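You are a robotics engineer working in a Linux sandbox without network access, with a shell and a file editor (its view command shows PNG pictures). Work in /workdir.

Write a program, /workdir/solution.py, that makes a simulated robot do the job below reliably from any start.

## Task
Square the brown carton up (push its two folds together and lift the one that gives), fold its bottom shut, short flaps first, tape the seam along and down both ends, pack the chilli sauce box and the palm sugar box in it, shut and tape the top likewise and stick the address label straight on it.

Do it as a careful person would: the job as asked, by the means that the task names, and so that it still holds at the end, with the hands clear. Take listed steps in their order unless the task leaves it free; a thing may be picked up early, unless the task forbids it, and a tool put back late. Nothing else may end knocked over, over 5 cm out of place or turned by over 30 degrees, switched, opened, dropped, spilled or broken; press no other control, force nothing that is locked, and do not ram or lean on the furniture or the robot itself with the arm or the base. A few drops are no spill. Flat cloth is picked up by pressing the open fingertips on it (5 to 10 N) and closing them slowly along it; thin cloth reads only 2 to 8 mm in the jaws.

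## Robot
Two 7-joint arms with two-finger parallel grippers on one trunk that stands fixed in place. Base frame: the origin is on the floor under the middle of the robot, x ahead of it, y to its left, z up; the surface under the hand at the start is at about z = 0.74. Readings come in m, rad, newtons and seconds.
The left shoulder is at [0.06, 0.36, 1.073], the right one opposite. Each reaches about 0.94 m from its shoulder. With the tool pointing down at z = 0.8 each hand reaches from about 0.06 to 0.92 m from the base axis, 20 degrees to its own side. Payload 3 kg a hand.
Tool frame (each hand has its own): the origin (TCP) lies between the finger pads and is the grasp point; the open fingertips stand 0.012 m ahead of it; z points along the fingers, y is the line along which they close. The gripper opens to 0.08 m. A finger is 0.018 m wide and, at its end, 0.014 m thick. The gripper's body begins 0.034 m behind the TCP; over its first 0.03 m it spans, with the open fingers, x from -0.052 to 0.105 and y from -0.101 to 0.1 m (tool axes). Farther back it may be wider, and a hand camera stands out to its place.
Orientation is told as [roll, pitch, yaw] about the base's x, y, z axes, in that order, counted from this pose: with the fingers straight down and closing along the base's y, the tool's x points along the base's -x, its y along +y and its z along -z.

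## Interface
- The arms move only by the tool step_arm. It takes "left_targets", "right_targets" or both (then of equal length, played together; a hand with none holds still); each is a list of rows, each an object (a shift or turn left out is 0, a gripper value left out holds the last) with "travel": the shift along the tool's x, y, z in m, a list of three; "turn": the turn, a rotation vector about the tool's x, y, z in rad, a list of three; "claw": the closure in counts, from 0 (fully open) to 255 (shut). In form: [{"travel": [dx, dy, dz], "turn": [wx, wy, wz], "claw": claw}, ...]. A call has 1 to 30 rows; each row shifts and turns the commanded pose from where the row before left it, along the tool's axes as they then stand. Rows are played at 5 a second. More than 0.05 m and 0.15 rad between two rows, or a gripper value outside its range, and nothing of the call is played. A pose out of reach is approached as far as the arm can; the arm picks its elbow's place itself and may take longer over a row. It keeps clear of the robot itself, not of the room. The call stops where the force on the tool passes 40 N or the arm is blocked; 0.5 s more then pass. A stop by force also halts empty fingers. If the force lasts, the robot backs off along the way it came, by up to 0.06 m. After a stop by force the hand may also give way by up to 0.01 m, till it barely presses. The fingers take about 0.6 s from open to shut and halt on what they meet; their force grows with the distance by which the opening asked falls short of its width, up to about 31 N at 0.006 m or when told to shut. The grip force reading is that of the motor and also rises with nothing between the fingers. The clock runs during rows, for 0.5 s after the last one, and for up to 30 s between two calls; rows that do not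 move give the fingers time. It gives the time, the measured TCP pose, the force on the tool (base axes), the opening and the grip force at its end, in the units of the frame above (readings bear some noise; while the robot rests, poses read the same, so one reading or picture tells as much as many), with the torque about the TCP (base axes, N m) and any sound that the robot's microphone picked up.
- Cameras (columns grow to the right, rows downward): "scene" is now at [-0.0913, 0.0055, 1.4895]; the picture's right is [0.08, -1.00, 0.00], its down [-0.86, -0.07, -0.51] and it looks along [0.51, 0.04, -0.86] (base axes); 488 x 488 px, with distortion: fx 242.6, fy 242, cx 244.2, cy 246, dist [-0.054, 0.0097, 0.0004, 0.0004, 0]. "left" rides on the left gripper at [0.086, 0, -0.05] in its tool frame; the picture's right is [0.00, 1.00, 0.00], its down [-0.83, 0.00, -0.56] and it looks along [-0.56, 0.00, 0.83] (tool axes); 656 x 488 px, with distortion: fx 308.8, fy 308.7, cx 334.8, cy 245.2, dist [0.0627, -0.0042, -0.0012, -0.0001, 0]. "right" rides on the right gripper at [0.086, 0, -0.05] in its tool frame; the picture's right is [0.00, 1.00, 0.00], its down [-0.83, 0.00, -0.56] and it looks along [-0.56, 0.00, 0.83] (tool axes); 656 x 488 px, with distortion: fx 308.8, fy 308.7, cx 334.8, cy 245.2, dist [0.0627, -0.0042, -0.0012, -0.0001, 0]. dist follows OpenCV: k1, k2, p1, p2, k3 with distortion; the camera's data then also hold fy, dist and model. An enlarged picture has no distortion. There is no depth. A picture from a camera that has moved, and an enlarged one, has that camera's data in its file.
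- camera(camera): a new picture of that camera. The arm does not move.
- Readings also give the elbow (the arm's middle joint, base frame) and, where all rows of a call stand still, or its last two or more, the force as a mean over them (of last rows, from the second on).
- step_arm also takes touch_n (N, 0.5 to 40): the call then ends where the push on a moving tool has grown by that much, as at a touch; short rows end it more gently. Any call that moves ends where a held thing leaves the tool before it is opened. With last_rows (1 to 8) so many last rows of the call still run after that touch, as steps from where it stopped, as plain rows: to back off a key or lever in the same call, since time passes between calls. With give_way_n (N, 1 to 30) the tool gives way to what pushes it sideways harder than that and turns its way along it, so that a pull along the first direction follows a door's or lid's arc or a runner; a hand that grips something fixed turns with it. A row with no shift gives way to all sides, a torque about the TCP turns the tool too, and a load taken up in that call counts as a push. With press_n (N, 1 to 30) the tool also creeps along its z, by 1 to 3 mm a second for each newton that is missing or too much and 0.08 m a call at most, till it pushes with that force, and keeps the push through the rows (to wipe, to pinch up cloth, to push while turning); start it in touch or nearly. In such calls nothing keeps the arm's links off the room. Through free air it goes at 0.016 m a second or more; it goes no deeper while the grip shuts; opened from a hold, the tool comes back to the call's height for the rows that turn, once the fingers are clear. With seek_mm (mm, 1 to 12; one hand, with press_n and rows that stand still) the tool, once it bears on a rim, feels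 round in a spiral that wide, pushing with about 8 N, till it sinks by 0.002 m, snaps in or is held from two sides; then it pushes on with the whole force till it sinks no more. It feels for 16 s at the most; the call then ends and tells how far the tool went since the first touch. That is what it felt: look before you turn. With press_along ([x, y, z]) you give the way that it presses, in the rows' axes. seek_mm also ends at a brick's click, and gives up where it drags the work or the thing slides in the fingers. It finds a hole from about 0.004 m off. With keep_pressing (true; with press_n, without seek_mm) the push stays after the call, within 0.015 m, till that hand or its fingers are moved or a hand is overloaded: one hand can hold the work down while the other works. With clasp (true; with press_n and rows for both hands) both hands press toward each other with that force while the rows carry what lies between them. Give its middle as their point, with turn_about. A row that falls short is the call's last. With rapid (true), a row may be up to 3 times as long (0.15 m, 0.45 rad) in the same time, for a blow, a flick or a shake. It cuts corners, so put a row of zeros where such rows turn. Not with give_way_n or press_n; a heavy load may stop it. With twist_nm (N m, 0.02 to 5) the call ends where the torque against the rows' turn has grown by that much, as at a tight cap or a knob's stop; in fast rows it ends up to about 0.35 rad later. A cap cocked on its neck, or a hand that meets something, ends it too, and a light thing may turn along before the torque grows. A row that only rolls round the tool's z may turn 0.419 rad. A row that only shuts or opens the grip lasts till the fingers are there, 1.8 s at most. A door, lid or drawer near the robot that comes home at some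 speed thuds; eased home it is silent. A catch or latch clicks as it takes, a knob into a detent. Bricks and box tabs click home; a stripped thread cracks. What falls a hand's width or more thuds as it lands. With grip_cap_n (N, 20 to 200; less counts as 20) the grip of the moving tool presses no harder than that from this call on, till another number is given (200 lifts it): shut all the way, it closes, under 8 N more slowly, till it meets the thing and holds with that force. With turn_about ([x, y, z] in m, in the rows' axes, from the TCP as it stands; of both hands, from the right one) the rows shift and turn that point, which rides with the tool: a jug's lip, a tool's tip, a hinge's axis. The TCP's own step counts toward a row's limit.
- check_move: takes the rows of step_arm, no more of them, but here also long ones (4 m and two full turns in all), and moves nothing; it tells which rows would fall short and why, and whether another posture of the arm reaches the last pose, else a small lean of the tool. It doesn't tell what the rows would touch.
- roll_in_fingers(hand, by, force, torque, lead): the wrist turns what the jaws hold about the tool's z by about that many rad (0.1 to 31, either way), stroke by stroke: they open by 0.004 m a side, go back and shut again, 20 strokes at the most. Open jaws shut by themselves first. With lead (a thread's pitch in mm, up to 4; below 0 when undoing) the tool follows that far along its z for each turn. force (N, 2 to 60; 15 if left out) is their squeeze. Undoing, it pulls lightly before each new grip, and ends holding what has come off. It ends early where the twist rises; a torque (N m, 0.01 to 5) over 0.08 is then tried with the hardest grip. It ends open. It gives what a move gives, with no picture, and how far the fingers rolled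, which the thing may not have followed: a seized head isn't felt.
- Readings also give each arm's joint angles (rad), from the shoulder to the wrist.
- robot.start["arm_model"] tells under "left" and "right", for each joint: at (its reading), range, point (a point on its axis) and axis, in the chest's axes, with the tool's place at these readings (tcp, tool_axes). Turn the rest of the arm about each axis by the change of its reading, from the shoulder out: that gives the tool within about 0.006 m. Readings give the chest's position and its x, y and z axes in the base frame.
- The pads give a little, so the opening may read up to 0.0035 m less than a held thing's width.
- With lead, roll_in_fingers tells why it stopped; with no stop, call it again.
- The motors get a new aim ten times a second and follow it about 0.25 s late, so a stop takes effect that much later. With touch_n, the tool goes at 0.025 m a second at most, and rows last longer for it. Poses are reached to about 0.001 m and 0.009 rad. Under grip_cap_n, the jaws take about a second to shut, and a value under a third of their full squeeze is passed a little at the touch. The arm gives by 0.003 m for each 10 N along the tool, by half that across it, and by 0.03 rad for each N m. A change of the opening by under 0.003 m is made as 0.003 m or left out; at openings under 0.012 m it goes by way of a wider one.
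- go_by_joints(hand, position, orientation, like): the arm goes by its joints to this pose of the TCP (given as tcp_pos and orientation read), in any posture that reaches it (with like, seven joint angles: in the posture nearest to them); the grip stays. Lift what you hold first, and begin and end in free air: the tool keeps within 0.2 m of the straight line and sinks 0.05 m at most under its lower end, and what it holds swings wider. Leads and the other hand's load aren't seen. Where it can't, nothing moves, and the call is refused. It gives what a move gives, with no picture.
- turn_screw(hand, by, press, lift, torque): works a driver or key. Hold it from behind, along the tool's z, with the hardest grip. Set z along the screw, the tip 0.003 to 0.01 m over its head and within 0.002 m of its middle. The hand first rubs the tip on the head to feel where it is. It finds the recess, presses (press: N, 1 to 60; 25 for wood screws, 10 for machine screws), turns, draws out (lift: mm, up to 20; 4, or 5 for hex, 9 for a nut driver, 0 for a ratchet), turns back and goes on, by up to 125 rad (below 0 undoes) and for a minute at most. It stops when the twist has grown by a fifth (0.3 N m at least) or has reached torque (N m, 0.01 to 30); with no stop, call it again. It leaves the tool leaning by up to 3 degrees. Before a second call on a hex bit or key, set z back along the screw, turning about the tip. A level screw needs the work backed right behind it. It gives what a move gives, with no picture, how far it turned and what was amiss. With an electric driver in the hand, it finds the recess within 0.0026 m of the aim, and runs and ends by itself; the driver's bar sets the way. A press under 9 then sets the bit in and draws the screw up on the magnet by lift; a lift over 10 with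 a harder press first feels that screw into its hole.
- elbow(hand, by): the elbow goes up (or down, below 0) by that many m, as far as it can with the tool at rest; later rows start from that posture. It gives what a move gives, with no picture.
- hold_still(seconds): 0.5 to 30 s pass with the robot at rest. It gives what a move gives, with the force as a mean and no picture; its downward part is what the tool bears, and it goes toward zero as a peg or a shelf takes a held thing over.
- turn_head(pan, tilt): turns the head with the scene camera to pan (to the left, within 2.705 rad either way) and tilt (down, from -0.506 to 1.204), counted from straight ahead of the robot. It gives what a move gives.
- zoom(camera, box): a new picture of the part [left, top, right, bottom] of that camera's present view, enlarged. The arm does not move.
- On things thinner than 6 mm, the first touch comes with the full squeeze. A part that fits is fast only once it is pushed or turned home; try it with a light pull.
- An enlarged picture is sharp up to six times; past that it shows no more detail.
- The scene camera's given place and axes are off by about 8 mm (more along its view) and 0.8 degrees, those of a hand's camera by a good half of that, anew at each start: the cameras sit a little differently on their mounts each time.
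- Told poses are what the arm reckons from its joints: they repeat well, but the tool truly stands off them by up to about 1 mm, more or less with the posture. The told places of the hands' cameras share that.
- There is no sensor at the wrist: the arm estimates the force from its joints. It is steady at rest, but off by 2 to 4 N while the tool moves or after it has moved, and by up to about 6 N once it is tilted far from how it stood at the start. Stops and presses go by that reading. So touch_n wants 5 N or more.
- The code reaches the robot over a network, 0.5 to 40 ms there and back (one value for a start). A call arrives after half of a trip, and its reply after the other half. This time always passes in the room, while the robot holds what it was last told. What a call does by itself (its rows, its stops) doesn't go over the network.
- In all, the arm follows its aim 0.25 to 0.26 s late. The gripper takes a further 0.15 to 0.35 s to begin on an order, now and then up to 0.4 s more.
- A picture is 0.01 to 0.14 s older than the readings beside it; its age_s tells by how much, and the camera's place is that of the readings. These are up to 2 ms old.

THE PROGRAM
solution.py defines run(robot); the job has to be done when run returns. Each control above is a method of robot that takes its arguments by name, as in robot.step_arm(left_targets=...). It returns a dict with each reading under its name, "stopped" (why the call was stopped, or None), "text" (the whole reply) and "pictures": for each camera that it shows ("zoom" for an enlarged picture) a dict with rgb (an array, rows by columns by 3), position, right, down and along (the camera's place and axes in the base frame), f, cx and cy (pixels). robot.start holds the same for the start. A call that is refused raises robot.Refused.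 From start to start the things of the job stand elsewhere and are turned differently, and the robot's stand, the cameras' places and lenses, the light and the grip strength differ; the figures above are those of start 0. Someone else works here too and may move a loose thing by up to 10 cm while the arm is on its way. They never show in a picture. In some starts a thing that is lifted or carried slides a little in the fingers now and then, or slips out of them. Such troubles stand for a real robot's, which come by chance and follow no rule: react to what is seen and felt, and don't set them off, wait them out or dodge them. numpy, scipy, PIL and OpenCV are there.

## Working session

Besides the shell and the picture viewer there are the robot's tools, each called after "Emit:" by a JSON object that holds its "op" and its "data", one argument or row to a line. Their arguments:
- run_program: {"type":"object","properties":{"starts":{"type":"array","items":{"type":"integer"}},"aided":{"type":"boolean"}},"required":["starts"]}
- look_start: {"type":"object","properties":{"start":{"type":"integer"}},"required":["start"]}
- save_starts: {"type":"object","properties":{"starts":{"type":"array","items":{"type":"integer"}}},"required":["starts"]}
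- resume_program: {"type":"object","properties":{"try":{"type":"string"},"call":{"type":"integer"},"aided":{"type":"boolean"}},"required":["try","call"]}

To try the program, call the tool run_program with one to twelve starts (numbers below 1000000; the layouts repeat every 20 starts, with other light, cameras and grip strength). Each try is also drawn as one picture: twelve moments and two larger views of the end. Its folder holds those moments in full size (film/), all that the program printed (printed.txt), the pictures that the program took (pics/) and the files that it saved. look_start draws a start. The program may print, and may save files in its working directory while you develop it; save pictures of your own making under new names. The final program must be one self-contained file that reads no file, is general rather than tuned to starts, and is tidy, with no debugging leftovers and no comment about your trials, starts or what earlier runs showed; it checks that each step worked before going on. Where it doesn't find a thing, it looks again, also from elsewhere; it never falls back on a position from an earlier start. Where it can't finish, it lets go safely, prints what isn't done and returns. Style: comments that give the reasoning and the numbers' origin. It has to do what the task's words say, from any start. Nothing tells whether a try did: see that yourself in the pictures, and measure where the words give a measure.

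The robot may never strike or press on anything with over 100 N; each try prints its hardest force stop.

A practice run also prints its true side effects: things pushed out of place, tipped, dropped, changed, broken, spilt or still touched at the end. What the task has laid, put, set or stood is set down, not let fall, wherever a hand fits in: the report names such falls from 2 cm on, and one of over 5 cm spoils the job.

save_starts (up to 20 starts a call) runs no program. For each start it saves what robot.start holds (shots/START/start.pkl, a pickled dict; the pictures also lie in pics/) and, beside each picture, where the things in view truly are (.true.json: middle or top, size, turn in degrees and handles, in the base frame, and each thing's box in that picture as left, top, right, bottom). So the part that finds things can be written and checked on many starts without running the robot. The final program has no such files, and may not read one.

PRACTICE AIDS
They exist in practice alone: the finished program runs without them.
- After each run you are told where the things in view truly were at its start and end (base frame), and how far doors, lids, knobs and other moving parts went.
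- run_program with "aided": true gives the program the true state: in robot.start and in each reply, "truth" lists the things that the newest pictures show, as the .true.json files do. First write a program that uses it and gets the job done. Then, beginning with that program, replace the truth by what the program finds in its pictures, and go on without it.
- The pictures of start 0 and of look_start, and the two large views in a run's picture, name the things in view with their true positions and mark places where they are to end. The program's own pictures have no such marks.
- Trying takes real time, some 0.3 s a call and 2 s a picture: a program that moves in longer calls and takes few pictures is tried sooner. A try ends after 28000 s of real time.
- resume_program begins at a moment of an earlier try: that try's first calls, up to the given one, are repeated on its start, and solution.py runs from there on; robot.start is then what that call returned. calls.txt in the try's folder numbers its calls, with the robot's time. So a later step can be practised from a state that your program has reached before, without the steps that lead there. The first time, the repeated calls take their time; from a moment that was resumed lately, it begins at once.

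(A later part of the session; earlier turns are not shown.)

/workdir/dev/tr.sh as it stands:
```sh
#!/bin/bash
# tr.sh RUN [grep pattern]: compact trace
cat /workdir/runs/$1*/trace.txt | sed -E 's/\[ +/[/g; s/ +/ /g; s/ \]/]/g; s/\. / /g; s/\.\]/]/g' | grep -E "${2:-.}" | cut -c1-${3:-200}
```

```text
truly, at the start (base frame, m): brown carton middle [0.508, -0.203, 0.742], turned -77.0 degrees; chilli sauce box middle [0.466, 0.046, 0.775], turned 4.0 degrees; brown carton inside top [0.465, -0.213, 0.828], turned -77.0 degrees; palm sugar box middle [0.532, 0.141, 0.765], turned -6.0 degrees; address label middle [0.684, 0.076, 0.815], turned -123.0 degrees; brown carton back wall middle [0.548, -0.368, 0.752], turned to 178.0 degrees (shut 90.0, open 0.0); brown carton back top flap middle [0.639, -0.346, 0.752], turned to 0.0 degrees (shut 90.0, open 0.0); brown carton back bottom flap middle [0.457, -0.39, 0.752], turned to 0.0 degrees (shut 90.0, open 0.0); brown carton front top flap middle [0.6, -0.181, 0.742], turned to 0.0 degrees (shut 90.0, open 0.0); label feeder middle [0.706, 0.062, 0.777], turned -123.0 degrees; brown carton left wall middle [0.5, -0.169, 0.749], turned to 2.0 degrees (shut 90.0, open 0.0); brown carton left top flap middle [0.588, -0.148, 0.749], turned to 0.0 degrees (shut 90.0, open 0.0); brown carton front bottom flap middle [0.417, -0.225, 0.742], turned to 0.0 degrees (shut 90.0, open 0.0); red tape gun middle [0.653, -0.632, 0.769], turned 28.0 degrees; brown carton left bottom flap middle [0.413, -0.19, 0.749], turned to 0.0 degrees (shut 90.0, open 0.0); leaflet middle [0.935, -0.238, 0.873], turned -97.0 degrees
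truly, at the end (base frame, m): brown carton middle [0.584, -0.07, 0.792], turned -72.0 degrees; address label middle [0.547, -0.091, 0.845], turned -162.0 degrees; brown carton left wall middle [0.465, 0.017, 0.792], turned to 87.8 degrees (shut 90.0, open 0.0); jar lid middle [0.615, 0.52, 0.755], turned -90.0 degrees; brown carton left top flap middle [0.48, -0.024, 0.839], turned to 89.7 degrees (shut 90.0, open 0.0); red tape gun middle [0.658, -0.63, 0.769], turned 28.0 degrees
truly, parts that move: brown carton back wall turns from 90 (shut) to 0 (open) degrees: 178 at the start, 45 to 178 on the way, 92.2 at the end; brown carton back top flap turns from 90 (shut) to 0 (open) degrees: 0 at the start, -88.7 to 90.2 on the way, 89.9 at the end; brown carton back bottom flap turns from 90 (shut) to 0 (open) degrees: 0 at the start, -87.9 to 90 on the way, 90 at the end; brown carton front top flap turns from 90 (shut) to 0 (open) degrees: 0 at the start, -88.4 to 90.2 on the way, 90 at the end; brown carton left wall turns from 90 (shut) to 0 (open) degrees: 2 at the start, 2 to 135 on the way, 87.8 at the end; brown carton left top flap turns from 90 (shut) to 0 (open) degrees: 0 at the start, 0 to 90 on the way, 89.7 at the end; brown carton front bottom flap turns from 90 (shut) to 0 (open) degrees: 0 at the start, -1.8 to 90 on the way, 90 at the end; brown carton left bottom flap turns from 90 (shut) to 0 (open) degrees: 0 at the start, 0 to 89.7 on the way, 89.7 at the end
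SPY 368 strip put_gun:1097 stopped in row 9 (right hand): the held thing left the tool; the commanded pose is now the measured one []
label slant 0.2989035067802064
done t=909 calls 510 real 1198

start 319: the program ran to its end; ended at 860 s after 470 calls; force stops 0; side effects: none; picture: runs/098_start319/film.png
truly, at the start (base frame, m): brown carton middle [0.515, -0.264, 0.742], turned -78.0 degrees; chilli sauce box middle [0.398, -0.048, 0.775], turned -36.0 degrees; brown carton inside top [0.471, -0.273, 0.828], turned -78.0 degrees; palm sugar box middle [0.468, 0.145, 0.765], turned -18.0 degrees; address label middle [0.556, 0.016, 0.815], turned -86.0 degrees; label feeder middle [0.582, 0.018, 0.777], turned -86.0 degrees; brown carton back wall middle [0.549, -0.43, 0.752], turned to 178.0 degrees (shut 90.0, open 0.0); brown carton back top flap middle [0.641, -0.411, 0.752], turned to 0.0 degrees (shut 90.0, open 0.0); brown carton back bottom flap middle [0.457, -0.449, 0.752], turned to 0.0 degrees (shut 90.0, open 0.0); brown carton left top flap middle [0.596, -0.211, 0.749], turned to 0.0 degrees (shut 90.0, open 0.0); red tape gun middle [0.522, -0.624, 0.769], turned 13.0 degrees; brown carton left wall middle [0.508, -0.229, 0.749], turned to 2.0 degrees (shut 90.0, open 0.0); brown carton front top flap middle [0.607, -0.245, 0.742], turned to 0.0 degrees (shut 90.0, open 0.0); brown carton front bottom flap middle [0.423, -0.283, 0.742], turned to 0.0 degrees (shut 90.0, open 0.0); brown carton left bottom flap middle [0.42, -0.248, 0.749], turned to 0.0 degrees (shut 90.0, open 0.0); leaflet middle [0.83, -0.256, 0.873], turned -77.0 degrees
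truly, at the end (base frame, m): brown carton middle [0.536, -0.211, 0.792], turned -72.0 degrees; address label middle [0.5, -0.227, 0.845], turned -162.0 degrees; brown carton right top flap middle [0.477, -0.316, 0.839], turned to 89.7 degrees (shut 90.0, open 0.0); brown carton right wall middle [0.491, -0.356, 0.792], turned to 88.1 degrees (shut 90.0, open 0.0); jar lid middle [0.565, 0.47, 0.755], turned -90.0 degrees; red tape gun middle [0.53, -0.628, 0.769], turned 11.0 degrees; brown carton back top flap middle [0.414, -0.256, 0.843], turned to 89.9 degrees (shut 90.0, open 0.0); brown carton front top flap middle [0.495, -0.225, 0.843], turned to 90.0 degrees (shut 90.0, open 0.0); jar lid middle [0.565, 0.56, 0.755], turned -90.0 degrees; brown carton back wall middle [0.372, -0.269, 0.792], turned to 91.9 degrees (shut 90.0, open 0.0)
truly, parts that move: brown carton back wall turns from 90 (shut) to 0 (open) degrees: 178 at the start, 45 to 178 on the way, 91.9 at the end; brown carton back top flap turns from 90 (shut) to 0 (open) degrees: 0 at the start, -89.1 to 90.2 on the way, 89.9 at the end; brown carton back bottom flap turns from 90 (shut) to 0 (open) degrees: 0 at the start, -88.8 to 90 on the way, 90 at the end; brown carton left top flap turns from 90 (shut) to 0 (open) degrees: 0 at the start, 0 to 89.9 on the way, 89.7 at the end; brown carton left wall turns from 90 (shut) to 0 (open) degrees: 2 at the start, 2 to 135 on the way, 88.1 at the end; brown carton front top flap turns from 90 (shut) to 0 (open) degrees: 0 at the start, -89.6 to 90.2 on the way, 90 at the end; brown carton front bottom flap turns from 90 (shut) to 0 (open) degrees: 0 at the start, -2.1 to 90 on the way, 90 at the end; brown carton left bottom flap turns from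 90 (shut) to 0 (open) degrees: 0 at the start, 0 to 89.8 on the way, 89.7 at the end
SPY 287  pack_box:1262 stopped in row 5 (left hand): the held thing left the tool; the commanded pose is now the measured one []
NOT PACKED 289
SPY 299  pack_box:1262 stopped in row 7 (left hand): the held thing left the tool; the commanded pose is now the measured one []
NOT PACKED 301
label slant 0.048403280662824955
done t=858 calls 470 real 1133
```

```bash
cd /workdir/dev; ./tr.sh 098_start313 . 200 | sed -n '/^31 /,/^37 /p'; echo; ./tr.sh 098_start310 . 220 | sed -n '/STEP 2/,/^144 /p' | tail -8; echo; ./tr.sh 098_start307 spread 240; echo;  ./tr.sh 098_start302 '#' 150; grep -h "hold_seam" /workdir/runs/098*/trace.txt | sed -E 's/\[ +/[/g; s/ +/ /g' | awk '{print}' | grep -oE 'hold_seam:[0-9]+ l\[[^]]*\] F\[[^]]*\]' | awk '{printf "%s/%s ",$4,$7} NR%2==0{printf "| "}' | tr -d ']'
```

```text
31 zoom find guesses:632 scene
# find carton (0.5518, -0.2774, -8.5 deg) err 1.1 -0.2 0.5 1.00
# work (0.5030, -0.0900, 15.0 deg)
32 31 step grip_box approach:675 l[0.555 0.195 0.87] F[0 -0 2] w0.0801 q[0.3 0.3 0 2.3 -0 0.6 -1.2] 
33 camera grip_box approach:675 left
# approach palm (0.5556, 0.1964, -85.1 deg) err -0.6 0.4 0.9 0.93
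34 32 step park_box grip_box:1227 l[0.554 0.197 0.815] F[-0 -1 1] w0.0801 q[0.3 0.4 0 2.3 -0 0.4 -1.2] 
35 34 step park_box grip_box:1228 l[0.555 0.197 0.78] F[-1 1 7] w0.0801 q[0.3 0.5 0 2.3 -0 0.4 -1.1] 
36 37 step park_box grip_box:1229 l[0.554 0.198 0.78] F[0 -0 0] w0.0520 q[0.3 0.5 0 2.3 -0 0.4 -1.1] stopped in row 1 (left hand): the force on the tool passed its limit at 40 N (the readings are from
37 zoom :0 scene

137 213 step shut_flaps:1003 r[0.628 -0.235 1.013] F[2 0 -2] w0.0603 q[-1 0.5 1.3 2 -0.3 1 -1.4] 
138 217 step shut_flaps:1004 r[0.571 -0.251 0.944] F[-1 2 9] w0.0597 q[-1.2 0.5 1.4 2.3 -0.4 0.8 -1.4] 
139 218 step shut_flaps:1006 l[0.464 -0.098 0.984] F[-2 -2 0] w0.0000 q[-0.9 -0.9 1.8 2.2 1.7 0.3 -0.8] 
140 219 step shut_flaps withdraw:235 l[0.463 -0.098 1.05] F[-3 -2 3] w0.0000 q[-0.8 -0.9 1.6 2.2 1.5 0.4 -0.6] 
141 222 go_b shut_flaps withdraw:236 l[0.42 0.33 1.08] F[1 -2 1] w0.0000 q[0 -0.6 0 2.6 0 1.1 0.1] 
142 225 step shut_flaps hold_seam:1015 l[0.523 -0.08 0.952] F[-2 -1 2] w0.0603 q[0.5 0.3 0.3 2.1 0.2 0.5 -0.8] 
143 226 step shut_flaps hold_seam:1017 l[0.524 -0.08 0.944] F[-0 -0 4] w0.0600 q[0.5 0.3 0.3 2.1 0.2 0.4 -0.8] 
144 zoom :0 scene

124 172 step spread:959 l[0.395 0.02 1.001] F[2 -1 1] w0.0398 q[0.9 -0.2 -0.1 2.7 0.7 0.3 -1.2] r[0.556 -0.031 1.002] F[1 1 -1] w0.0000 q[0.3 0.3 0.2 1.8 0.3 1.2 -2.2] 
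125 174 step spread:961 l[0.394 0.02 1.001] F[2 -1 1] w0.0031 q[0.9 -0.2 -0.1 2.7 0.7 0.3 -1.2] 
126 177 step spread:962 l[0.396 0.02 1.002] F[4 0 1] w0.0031 q[0.9 -0.2 -0.1 2.7 0.7 0.3 -1.1] r[0.65 -0.006 0.945] F[-3 1 4] w0.0000 q[0.3 0.7 0.2 1.4 0.2 1.3 -2.2] 
127 179 step spread:963 l[0.394 0.019 1.001] F[2 -1 0] w0.0031 q[0.9 -0.2 -0.1 2.7 0.7 0.3 -1.2] r[0.62 -0.014 1] F[2 2 -1] w0.0000 q[0.3 0.5 0.2 1.5 0.2 1.3 -2.2] 
128 180 step spread:965 l[0.394 0.019 1.001] F[2 -1 0] w0.0401 q[0.9 -0.2 -0.1 2.7 0.7 0.3 -1.2] 
129 181 step spread:966 l[0.394 0.019 1.082] F[2 -0 -0] w0.0401 q[0.8 -0.4 -0 2.6 0.5 0.5 -0.9] r[0.62 -0.014 1.079] F[1 1 -1] w0.0000 q[0.3 0.5 0.2 1.4 0.2 1.5 -2.2] 
# locate standing with its far flap spread carton (0.5032, -0.0427, 15.2 deg) err 1.8 -1.7 0.2 skew 2.0 0.98
275 485 step spread:959 l[0.444 -0.052 0.918] F[1 1 0] w0.0000 q[0.6 0.2 0.2 2.4 -0.5 0 0.5] r[0.552 -0.03 0.921] F[-0 2 0] w0.0000 q[0.3 0.4 0.2 1.9 0.3 1 -2.3] 
276 489 step spread:962 l[0.352 -0.074 0.86] F[4 2 3] w0.0000 q[1.7 0.5 -0.9 2.4 -1.4 -0.3 1.6] r[0.647 -0.006 0.862] F[-3 1 3] w0.0000 q[0.3 0.8 0.2 1.4 0.2 1.1 -2.2] 
277 490 step spread:963 l[0.382 -0.066 0.915] F[1 -1 -1] w0.0000 q[1.9 0.6 -1.2 2.2 -1.8 -0.6 2.1] r[0.616 -0.014 0.916] F[2 1 -2] w0.0000 q[0.3 0.6 0.2 1.6 0.2 1.1 -2.2] 
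278 491 step spread:966 l[0.382 -0.066 0.923] F[1 -0 -1] w0.0000 q[1.9 0.6 -1.3 2.2 -1.8 -0.6 2.1] r[0.616 -0.014 0.936] F[0 2 -1] w0.0000 q[0.3 0.6 0.2 1.6 0.2 1.2 -2.2] 

# STEP 0 make room for the carton call 0
# find carton (0.5738, -0.1848, 2.3 deg) err -6.1 3.3 0.3 0.66
# find carton (0.5727, -0.1848, 1.9 deg) err -7.1 3.4 -0.1 0.77
# find carton (0.5736, -0.1849, 2.2 deg) err -6.3 3.2 0.2 0.72
0.95/2. 0.944/5. | 0.951/-1. 0.944/8. | 0.865/-1. 0.859/9. | 0.87/-0. 0.859/4. | 0.952/-1. 0.946/6. | 0.952/-1. 0.944/8. | 0.868/0. 0.861/6. | 0.868/1. 0.859/8. | 0.867/2. 0.86/1. | 0.867/2. 0.86/1. | 0.868/0. 0.86/-0. | 0.952/2. 0.945/8. | 0.952/3. 0.944/11. | 0.868/1. 0.861/8. | 0.867/1. 0.86/2. | 0.952/1. 0.945/9. | 0.953/1. 0.944/8. | 0.951/-1. 0.944/6. | 0.951/-2. 0.943/7. | 0.868/-2. 0.86/1. | 0.867/0. 0.859/10. | 0.951/-1. 0.944/4. | 0.951/-2. 0.943/6. | 0.867/0. 0.86/2. | 0.867/0. 0.859/7. | 0.952/2. 0.944/4. | 0.95/1. 0.944/7. | 0.952/8. 0.943/13. | 0.951/9. 0.943/13. | 0.95/0. 0.943/10. | 0.865/2. 0.86/2. | 0.866/1. 0.859/12. | 0.868/1. 0.859/8. | 0.952/-2. 0.945/4. | 0.951/-2. 0.943/6. | 0.868/-3. 0.861/6. | 0.868/-2. 0.859/6. | 0.951/-0. 0.945/8. | 0.951/1. 0.944/12. | 0.867/0. 0.861/8. | 0.867/1. 0.86/4. | 
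```

```bash
cd /workdir/dev; cat > margins.py <<'E'
import re,glob,sys,numpy as np,collections
lo=np.array([-2.86,-1.73,-2.86,0.10,-2.86,-0.58,-3.65]); hi=np.array([2.86,1.73,2.86,3.04,2.86,3.12,2.08])
D=collections.defaultdict(list)
for pat in sys.argv[1:]:
  for f in glob.glob('/workdir/runs/%s/trace.txt'%pat):
    st=f.split('start')[1].split('/')[0]; step=0
    for l in open(f):
        if l.startswith('# STEP'): step=int(l.split()[2])
        m=re.match(r'\d+ \d+ (?:step|go_b) (.*?) ?(\S+:\d+) [lr]\[',l)
        if not m: continue
        for h,q in re.findall(r' ([lr])\[[^]]*\] F\[[^]]*\] w\S+ q\[([^]]*)\]',l):
            q=np.array(q.split(),float); mg=np.minimum(q-lo,hi-q); D[(m.group(2),h)].append((mg.min(),int(mg.argmin())+1,q[5],st,step))
for k,v in sorted(D.items(),key=lambda kv:int(kv[0][0].split(':')[1])):
    bad=sorted(x for x in v if x[0]<0.35)
    if bad: print(k[0],k[1],'n=%d neg q6 %d'%(len(v),sum(x[2]<0.05 for x in v)),' '.join('%s/%d:q%d %.1f'%(x[3],x[4],x[1],x[0]) for x in bad[:6]))
E
python3 margins.py '098*'; cat kin.py | head -60
```

```text
withdraw:235 r n=192 neg q6 3 319/3:q1 -0.0 319/8:q1 -0.0 319/8:q1 -0.0 307/3:q7 -0.0 307/3:q7 -0.0 309/3:q1 0.1
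withdraw:235 l n=180 neg q6 10 307/4:q6 -0.0 319/7:q6 -0.0 319/8:q4 0.1 316/8:q4 0.1 301/2:q6 0.2 316/7:q6 0.2
look_down:618 r n=37 neg q6 0 309/0:q4 0.3 313/0:q4 0.3
approach:675 l n=40 neg q6 0 309/0:q4 0.3 309/6:q4 0.3
open_sleeve:830 l n=140 neg q6 40 301/1:q6 0.3 301/1:q6 0.3 307/1:q6 0.3 308/1:q6 0.3 308/1:q6 0.3 309/1:q6 0.3
open_sleeve:834 l n=10 neg q6 10 316/1:q4 0.3
level_hands:855 l n=19 neg q6 0 316/4:q4 0.1 319/4:q5 0.2 301/4:q4 0.2 308/4:q4 0.2 309/4:q4 0.2 307/4:q4 0.2
tip_over:867 l n=140 neg q6 0 319/4:q5 0.1 319/4:q5 0.1 319/4:q5 0.1 319/4:q5 0.1 319/4:q5 0.1 316/4:q4 0.1
tip_over:876 l n=28 neg q6 0 319/4:q5 0.3 319/4:q5 0.3
tip_over:877 l n=28 neg q6 0 319/4:q5 0.3 319/4:q5 0.3
tip_over:880 l n=28 neg q6 0 319/4:q5 0.3
stand_upright:895 l n=9 neg q6 0 319/4:q5 0.3
swivel:911 l n=54 neg q6 0 316/8:q1 0.1 301/8:q1 0.2 309/8:q1 0.2 303/3:q1 0.2 305/3:q1 0.2 315/3:q1 0.2
swivel:911 r n=54 neg q6 0 319/3:q4 0.0 319/8:q4 0.1 319/8:q4 0.1 319/3:q4 0.1 301/3:q4 0.2 307/3:q4 0.2
swivel:912 l n=54 neg q6 0 316/8:q1 0.1 301/8:q1 0.2 309/8:q1 0.2 303/3:q1 0.2 305/3:q1 0.2 315/3:q1 0.2
swivel:912 r n=54 neg q6 0 319/3:q4 0.0 319/8:q4 0.1 319/3:q4 0.1 319/8:q4 0.2 307/3:q4 0.2 309/3:q4 0.2
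swivel:914 l n=54 neg q6 1 316/8:q1 0.1 308/8:q1 0.2 301/8:q1 0.2 309/8:q1 0.2 303/3:q1 0.3 305/3:q1 0.3
swivel:916 l n=54 neg q6 2 316/8:q1 0.1 301/8:q1 0.2 309/8:q1 0.2 303/3:q1 0.3 308/8:q1 0.3 308/8:q4 0.3
swivel:917 l n=54 neg q6 0 316/8:q1 0.3 308/8:q4 0.3 308/3:q4 0.3 307/3:q4 0.3
spread:959 l n=19 neg q6 2 307/1:q4 0.3 308/1:q4 0.3
spread:961 l n=10 neg q6 0 307/1:q4 0.3 308/1:q4 0.3
spread:962 l n=19 neg q6 7 307/4:q6 0.3 307/1:q4 0.3 308/1:q4 0.3
spread:963 l n=19 neg q6 5 307/4:q6 -0.0 307/1:q4 0.3 308/1:q4 0.3
spread:965 l n=10 neg q6 0 307/1:q4 0.3 308/1:q4 0.3
spread:966 l n=19 neg q6 1 307/4:q6 -0.0
shut_flaps:979 l n=18 neg q6 0 319/2:q4 0.2 319/7:q4 0.2 308/7:q4 0.2 309/2:q4 0.2 316/7:q4 0.2 316/2:q4 0.2
shut_flaps:980 l n=18 neg q6 0 319/7:q5 0.3 308/2:q4 0.3 316/7:q4 0.3 307/2:q4 0.3 316/2:q4 0.3
shut_flaps:980 r n=18 neg q6 0 309/7:q2 0.3
shut_flaps:981 l n=18 neg q6 0 319/7:q5 0.2
shut_flaps:981 r n=18 neg q6 0 309/7:q2 0.3
shut_flaps:982 l n=18 neg q6 0 319/7:q5 0.2 319/2:q5 0.3 316/7:q5 0.3
shut_flaps:982 r n=18 neg q6 0 309/7:q2 0.3
shut_flaps:991 l n=18 neg q6 1 301/7:q5 0.2 303/7:q5 0.3 305/7:q5 0.3 309/7:q5 0.3 315/7:q5 0.3 308/7:q5 0.3
shut_flaps:995 l n=18 neg q6 1 319/7:q3 0.2 301/7:q5 0.3 309/7:q5 0.3
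shut_flaps:1002 r n=18 neg q6 0 309/7:q2 0.3
shut_flaps:1003 r n=18 neg q6 0 309/7:q2 0.3
shut_flaps:1004 r n=18 neg q6 0 309/7:q2 0.3
shut_flaps:1006 l n=18 neg q6 2 319/7:q6 0.2
shut_flaps:1009 r n=17 neg q6 0 309/7:q2 0.3
grip_gun:1087 r n=40 neg q6 0 307/3:q5 0.3 307/3:q5 0.3
grip_gun:1088 r n=80 neg q6 0 307/3:q5 0.2 307/3:q5 0.3 307/3:q5 0.3 307/3:q5 0.3
put_gun:1097 r n=72 neg q6 24 305/3:q6 -0.0 308/8:q7 -0.0 308/3:q7 -0.0 307/3:q7 -0.0 305/3:q6 0.1 305/8:q6 0.1
tilt_gun:1130 r n=4 neg q6 0 316/8:q2 0.3
roll:1158 r n=501 neg q6 15 303/8:q3 -0.0 303/8:q3 -0.0 303/8:q3 -0.0 305/8:q3 -0.0 308/8:q3 -0.0 309/8:q3 -0.0
lay_strip:1184 l n=18 neg q6 0 319/8:q4 0.0 316/8:q4 0.0 301/8:q4 0.1 308/8:q4 0.1 309/8:q4 0.1 319/3:q4 0.1
grip_box:1227 l n=40 neg q6 0 309/0:q4 0.3 309/6:q4 0.3
grip_box:1228 l n=40 neg q6 0 309/6:q4 0.3
grip_box:1229 l n=38 neg q6 0 309/6:q4 0.3
park_box:1246 l n=19 neg q6 0 309/0:q4 0.3
park_box:1248 l n=18 neg q6 0 309/0:q4 0.3
park_box:1249 l n=18 neg q6 0 309/0:q4 0.3
tidy_gun:1459 r n=49 neg q6 24 305/3:q6 -0.0 305/8:q6 -0.0 303/3:q6 0.1 305/3:q6 0.1 305/8:q6 0.1 303/3:q6 0.2
import numpy as np, pickle, sys
sys.path.insert(0,'/workdir/dev')
from base import *
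class Arm:
    def __init__(s,m,chest=np.array([0,0,1.073])):
        s.q0=np.array(m['at']); s.lim=np.array(m['range']); s.pt=np.array(m['point'])+chest
        s.ax=np.array([unit(a) for a in m['axis']]); s.tcp=np.array(m['tcp'])+chest; s.R=np.array(m['tool_axes']).T
        u,_,v=np.linalg.svd(s.R); s.R=u@v
    def fk(s,q):
        R=np.eye(3);t=np.zeros(3);P=[];A=[]
        Rs=Rot.from_rotvec(s.ax*(q-s.q0)[:,None]).as_matrix()
        for i in range(7):
            P.append(R@s.pt[i]+t);A.append(R@s.ax[i])
            t=t+R@(s.pt[i]-Rs[i]@s.pt[i]);R=R@Rs[i]
        return R@s.tcp+t,R@s.R,np.array(P),np.array(A)
    def ik(s,p,R,q,it=30,null=0.1):
        q=q.copy(); mid=s.lim.mean(1); half=(s.lim[:,1]-s.lim[:,0])/2
        for k in range(it):
            p0,Ra,P,A=s.fk(q)
            e=np.r_[p-p0,0.3*Rot.from_matrix(R@Ra.T).as_rotvec()]
            J=np.r_[np.cross(A,p0-P).T,0.3*A.T]
            Ji=J.T@np.linalg.inv(J@J.T+1e-4*np.eye(6))
            u=(q-mid)/half
            g=-null*u**5/half*(k<it-6)*3
            dq=Ji@e+(np.eye(7)-Ji@J)@g
            q=np.clip(q+dq*min(1,0.3/max(1e-9,np.abs(dq).max())),s.lim[:,0],s.lim[:,1])
            if k>8 and np.linalg.norm(e)<1e-4 and np.abs(dq).max()<2e-3: break
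        p0,Ra,P,A=s.fk(q)
        return q,np.linalg.norm(p-p0)+0.3*Rot.from_matrix(R@Ra.T).magnitude()
    def margin(s,q): return np.minimum(q-s.lim[:,0],s.lim[:,1]-q)
    def path(s,way,q=None,verbose=False):
        q=s.q0.copy() if q is None else q; p0,Ra,_,_=s.fk(q); worst=0; mm=np.ones(7)*9; out=[]
        for p,R in [w[:2] for w in way]:
            rv=Rot.from_matrix(Ra.T@R).as_rotvec(); n=int(max(np.linalg.norm(p-p0)/0.06,np.linalg.norm(rv)/0.25))+1; w=0
            for j in range(1,n+1):
                q,e=s.ik(p0+(p-p0)*j/n,Ra@Rot.from_rotvec(rv*j/n).as_matrix(),q); w=max(w,e); mm=np.minimum(mm,s.margin(q))
            p0,Ra=p,R; out.append((w,q.copy())); worst=max(worst,w)
            if verbose: print('  p',np.round(p,3),'err %.3f'%w,'q',np.round(q,2),'elbow',np.round(s.fk(q)[2][3],2))
        return worst,mm,out
D=pickle.load(open('/workdir/shots/4/start.pkl','rb'))
ARM={h:Arm(D['arm_model'][h]) for h in('left','right')}
```

```bash
cd /workdir/dev; for s in 305 308; do ./tr.sh 098_start$s . 200 | sed -n '/STEP 3/,/tidy_gun/p' | grep -v '^#' | sed -E 's/F\[[^]]*\] w[0-9.]+ //; s/ step / /' | awk 'NR<12 || /put_gun|tidy|lay_strip:/ || NR%3==0' | cut -c1-120; echo; done
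```

```text
148 230 go_b grip_gun approach:675 r[0.536 -0.552 1.024] q[-0.4 -0.2 -0 2.5 1.3 0.4 1.5] 
149 231 grip_gun approach:675 r[0.535 -0.553 0.914] q[-0.3 0.1 -0 2.5 1.8 0.4 0.9] 
150 camera grip_gun approach:675 right
151 234 fetch_gun grip_gun:1087 r[0.531 -0.554 0.809] q[-0.4 0.4 -0 2.4 2.1 0.5 0.5] 
152 236 fetch_gun grip_gun:1088 r[0.531 -0.555 0.775] q[-0.4 0.5 -0 2.3 2.2 0.5 0.4] 
153 238 fetch_gun grip_gun:1088 r[0.532 -0.554 0.775] q[-0.4 0.5 -0 2.3 2.2 0.5 0.4] 
154 244 strip fetch_gun:1455 r[0.672 -0.547 1.011] q[-0.4 0.2 0.1 2.3 -0.4 -0 0.4] 
155 246 strip fetch_gun:1455 r[0.66 -0.558 1.03] q[-1.7 0.6 1.3 2.3 -0.4 0.1 -0.5] 
156 camera strip see_grip:1056 right
157 250 lay_strip roll:1158 r[0.638 -0.448 0.974] q[-1.7 1.3 1.4 2.3 -0.1 0.4 -0.3] 
158 252 lay_strip roll:1158 r[0.636 -0.439 0.974] q[-1.7 1.3 1.4 2.3 -0.1 0.4 -0.3] 
159 252 lay_strip roll:1158 r[0.635 -0.438 0.973] q[-1.7 1.3 1.4 2.3 -0.1 0.3 -0.3] 
162 254 lay_strip roll:1158 r[0.634 -0.435 0.974] q[-1.7 1.3 1.4 2.3 -0.1 0.3 -0.3] heard: rip
165 264 lay_strip roll:1158 r[0.575 -0.203 1.184] q[-2.2 0.4 2.5 2.4 -0.9 0.4 0.7] 
167 268 strip lay_strip:1184 l[0.454 0.327 1.053] q[0.2 -0.5 -0.2 2.6 0.3 0.9 -1.5] 
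168 271 lay_strip roll:1158 r[0.521 0.013 1.184] q[-1.7 0.2 2.5 2.2 -1.1 0.7 1.2] heard: rip, rip, rip
171 282 strip put_gun:1097 r[0.612 -0.634 0.952] q[-1.4 0.7 1.1 1.9 -0.8 1.1 1.9] 
172 286 strip put_gun:1097 r[0.535 -0.554 0.774] q[-1.6 1.1 1.1 2.5 0.4 -0.5 1.5] 
173 288 strip tidy_gun:1459 r[0.535 -0.554 0.775] q[-1.6 1.1 1.1 2.5 0.4 -0.5 1.5] 

153 232 go_b grip_gun approach:675 r[0.55 -0.523 1.024] q[-0.5 -0.1 0.1 2.5 1.2 0.6 1.3] 
154 233 grip_gun approach:675 r[0.55 -0.522 0.913] q[-0.4 0.1 0.1 2.4 1.5 0.6 0.9] 
155 camera grip_gun approach:675 right
156 234 fetch_gun grip_gun:1087 r[0.546 -0.525 0.81] q[-0.5 0.4 0.1 2.4 1.7 0.6 0.6] 
157 236 fetch_gun grip_gun:1088 r[0.546 -0.526 0.775] q[-0.5 0.5 0.1 2.3 1.8 0.6 0.5] 
158 238 fetch_gun grip_gun:1088 r[0.547 -0.525 0.774] q[-0.5 0.5 0.1 2.3 1.8 0.6 0.5] 
159 245 strip fetch_gun:1455 r[0.677 -0.46 1.028] q[-1.5 0.5 1.2 2.3 -0.6 -0.1 -0.1] 
160 camera strip see_grip:1056 right
161 248 lay_strip roll:1158 r[0.587 -0.405 0.973] q[-1.8 1.4 1.4 2.5 -0.4 0.2 -0.1] 
162 250 lay_strip roll:1158 r[0.585 -0.396 0.972] q[-1.8 1.4 1.4 2.5 -0.4 0.2 -0.1] 
163 251 lay_strip roll:1158 r[0.584 -0.395 0.973] q[-1.8 1.4 1.4 2.5 -0.4 0.2 -0.1] 
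164 252 lay_strip roll:1158 r[0.585 -0.393 0.973] q[-1.8 1.4 1.4 2.5 -0.4 0.2 -0.1] 
167 256 lay_strip roll:1158 r[0.584 -0.39 1.012] q[-1.8 1.3 1.5 2.6 -0.3 0.2 -0.1] heard: rip, rip
170 264 lay_strip roll:1158 r[0.514 -0.112 1.182] q[-2 0.5 2.5 2.5 -1.2 0.6 1.1] heard: rip
171 266 strip lay_strip:1184 l[0.4 0.366 1.053] q[0.2 -0.7 -0.3 2.8 0.1 1 -1.5] 
173 274 lay_strip roll:1158 r[0.562 -0.307 1.197] q[-1.9 1 2.1 2.5 -1.2 0.6 0.7] heard: snap
175 281 strip put_gun:1097 r[0.586 -0.56 0.914] q[-1.4 0.5 1.1 2.2 -0.5 0.8 2.1] 
176 283 strip put_gun:1097 r[0.552 -0.523 0.775] q[-1.5 1 1 2.4 0.5 -0.2 1.2] 
177 286 strip tidy_gun:1459 r[0.552 -0.523 0.775] q[-1.5 1 1 2.4 0.5 -0.2 1.3] 
```

```bash
cd /workdir/dev; wc -l core.py sight.py shapes.py plan.py eyes.py carton.py flaps.py gun.py boxes.py label.py job.py wrap.py; cat core.py
```

```text
  236 core.py
  226 sight.py
   42 shapes.py
   52 plan.py
  136 eyes.py
  222 carton.py
   93 flaps.py
  179 gun.py
   75 boxes.py
   49 label.py
  200 job.py
   82 wrap.py
 1592 total
from contextlib import suppress

import cv2
import numpy as np
from scipy import ndimage, optimize
from scipy.spatial.transform import Rotation

X, Y, Z = np.eye(3)
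HANDS = ("left", "right")
TABLE = 0.74
TIP = 0.012  # the fingertips stand this far ahead of the TCP
OPEN, SHUT = 0, 255


class Trouble(Exception):
    """A step did not come out as it should."""


class Blocked(Trouble):
    """A hand did not get where it was to go."""


class Short(Blocked):
    """A pose is out of the arm's reach."""


class Slipped(Trouble):
    """The held thing left the fingers."""


# ---------------------------------------------------------------- geometry

def sin(degrees):
    return np.sin(np.radians(degrees))


def cos(degrees):
    return np.cos(np.radians(degrees))


def unit(v):
    return np.asarray(v, float) / np.linalg.norm(v)


def rot(axis, degrees):
    return Rotation.from_rotvec(unit(axis) * np.radians(degrees)).as_matrix()


def wrap(degrees, period=360):
    return (degrees + period / 2) % period - period / 2


def at_height(p, z):
    return np.array([p[0], p[1], z])


def down(yaw=0):
    """Fingers straight down; at yaw 0 they close along y and the camera is on the robot's side."""
    return rot(Z, yaw) @ np.diag([-1.0, 1.0, -1.0])


def leaning(outward, lean):
    """Wrist leant `lean` degrees toward the level direction `outward`, camera on that side."""
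    z = -cos(lean) * Z - sin(lean) * outward
    x = cos(lean) * outward - sin(lean) * Z
    return np.column_stack([x, np.cross(z, x), z])


def claw(opening):
    return int(round(255 * (1 - opening / 0.08)))


def raised(pose, by, *closure):
    return (pose[0] + by * Z, pose[1], *closure)


class Place:
    """A spot on the table with a heading: local x and y are shifted and turned, z stays the height."""
    SLACK = np.array([0.001, 0.001, 0.3])  # changes of about the same weight in a fit

    def __init__(self, x, y, yaw=0.0):
        self.origin = np.array([x, y, 0.0])
        self.yaw = yaw
        self.axes = rot(Z, yaw)

    def __call__(self, *p):
        return self.origin + self.axes @ np.ravel(p)

    def points(self, local):
        return self.origin + local @ self.axes.T

    def local(self, p):
        return (np.asarray(p) - self.origin) @ self.axes

    def way(self, poses):
        return [(self(p), self.axes @ R, *rest) for p, R, *rest in poses]

    def toward(self, other, share):
        spot = self.origin + share * (other.origin - self.origin)
        return Place(*spot[:2], self.yaw + share * (other.yaw - self.yaw))

    def changed(self, x, y, yaw):
        return Place(self.origin[0] + x, self.origin[1] + y, self.yaw + yaw)

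    def moved(self, x, y):
        return Place(*self(x, y, 0)[:2], self.yaw)

    def turned(self, degrees):
        return self.changed(0, 0, degrees)

    def near(self, other, distance, degrees):
        return np.linalg.norm(self.origin - other.origin) < distance and abs(wrap(self.yaw - other.yaw)) < degrees

    def __repr__(self):
        return f"({self.origin[0]:.4f}, {self.origin[1]:.4f}, {self.yaw:.1f} deg)"


# ---------------------------------------------------------------- motion
SHOULDER = {"left": np.array([0.06, 0.36, 0]), "right": np.array([0.06, -0.36, 0])}
REST = {"left": (np.array([0.42, 0.33, 1.08]), down()), "right": (np.array([0.45, -0.52, 1.14]), down())}
ELBOW_UP = (0, -0.1, 0, 2.4, 0, 0.85, 0)


class Arms:
    """Turns poses in the base frame into the relative rows of step_arm."""

    def __init__(self, robot):
        self.robot = robot
        self.reading = robot.start
        self.aim = {hand: self.pose(hand) for hand in HANDS}

    def pose(self, hand):
        turn = Rotation.from_euler("xyz", self.reading[hand + "_orientation"]).as_matrix()
        return np.array(self.reading[hand + "_tcp_pos"]), turn @ down()

    def force(self, hand):
        return np.array(self.reading[hand + "_contact_force"])

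    def width(self, hand):
        return self.reading[hand + "_width"]

    def holds(self, hand):
        return self.reading[hand + "_finger_force"] > 10 and self.width(hand) > 0.01

    def heard(self, sound):
        return any(sound in line for line in self.reading["text"].splitlines() if line.startswith("heard"))

    def move(self, left=None, right=None, step=0.045, turn=0.14, **options):
        """Go through the poses (position, axes[, claw]) in straight lines, both hands in step.

        `step` (m) and `turn` (rad) are the longest row, at 5 rows a second.  Returns True where
        an asked-for touch ended the move; any other stop, or falling short, raises Trouble.
        """
        ways = {hand: way if isinstance(way, list) else [way]
                for hand, way in zip(HANDS, (left, right)) if way is not None}
        rows = {hand: [] for hand in ways}
        poses = {hand: [self.aim[hand]] for hand in ways}
        for goals in zip(*ways.values()):
            legs = []
            for hand, goal in zip(ways, goals):
                p, R = poses[hand][-1]
                legs.append((hand, p, R, goal[0] - p, Rotation.from_matrix(R.T @ goal[1]).as_rotvec(), goal[2:]))
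            count = max(max(np.linalg.norm(leg[3]) / step, np.linalg.norm(leg[4]) / turn) for leg in legs)
            count = max(1, int(np.ceil(count - 1e-6)))
            for hand, p, R, shift, spin, closure in legs:
                for i in range(1, count + 1):
                    row = {"travel": (poses[hand][-1][1].T @ shift / count).tolist(), "turn": (spin / count).tolist()}
                    if closure and i == 1:
                        row["claw"] = int(closure[0])
                    rows[hand].append(row)
                    poses[hand].append((p + shift * i / count, R @ Rotation.from_rotvec(spin * i / count).as_matrix()))
        total = len(next(iter(rows.values())))
        for first in range(0, total, 30):
            for hand in ways:
                self.aim[hand] = poses[hand][min(first + 30, total)]
            reading = self.robot.step_arm(**{hand + "_targets": rows[hand][first:first + 30] for hand in ways}, **options)
            if self.take(reading, ways, "touch_n" in options):
                return True
        return False

    def take(self, reading, moved, touching=False):
        """Note a call's reply.  After a stop, or a pose out of reach, the rows go on from where the hand is."""
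        self.reading, stopped = reading, reading["stopped"]
        short = {hand: line for hand in moved for line in reading["text"].splitlines()
                 if line.startswith(hand + " hand out of reach") and self.off_aim(hand, 0.003)}
        for hand in HANDS:
            if hand in short or stopped:
                self.aim[hand] = self.pose(hand)
        if stopped and "left the tool" in stopped:
            raise Slipped(stopped)
        if stopped and not touching:
            raise Blocked(stopped)
        if short:
            raise Short(" ".join(short.values()))
        return bool(stopped)

    def swing(self, hand, pose, like):
        """Go by the joints, into the posture nearest to `like`, so that what follows starts well within their range."""
        turn = Rotation.from_matrix(pose[1] @ down().T).as_euler("xyz")
        try:
            reading = self.robot.go_by_joints(hand=hand, position=pose[0].tolist(), orientation=turn.tolist(), like=list(like))
        except self.robot.Refused as refusal:
            raise Trouble(str(refusal))
        self.take(reading, [hand])
        self.aim[hand] = self.pose(hand)

    def off_aim(self, hand, distance):
        (p, R), (aim_p, aim_R) = self.pose(hand), self.aim[hand]
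        return np.linalg.norm(p - aim_p) > distance or Rotation.from_matrix(R.T @ aim_R).magnitude() > 10 * distance

    def go(self, hand, way, **options):
        return self.move(**{hand: way}, **options)

    def shifted(self, hand, by, *closure):
        p, R = self.aim[hand]
        return (p + by, R, *closure)

    def shift(self, hand, by, **options):
        return self.go(hand, self.shifted(hand, by), **options)

    def grip(self, hand, closure, **options):
        self.take(self.robot.step_arm(**{hand + "_targets": [{"claw": int(closure)}]}, **options), [hand])
        return self.width(hand)

    def rest(self, seconds=0.5):
        self.take(self.robot.hold_still(seconds=seconds), [])

    def withdraw(self, *hands):
        """Straight up over everything on the table, then out of the head's view."""
        for hand in hands or HANDS:
            p, R = self.aim[hand]
            if np.linalg.norm(p - REST[hand][0]) > 0.005:
                if p[2] < 1.05:
                    with suppress(Short):
                        self.go(hand, (at_height(p, 1.05), R))
                self.swing(hand, REST[hand], ELBOW_UP)
```

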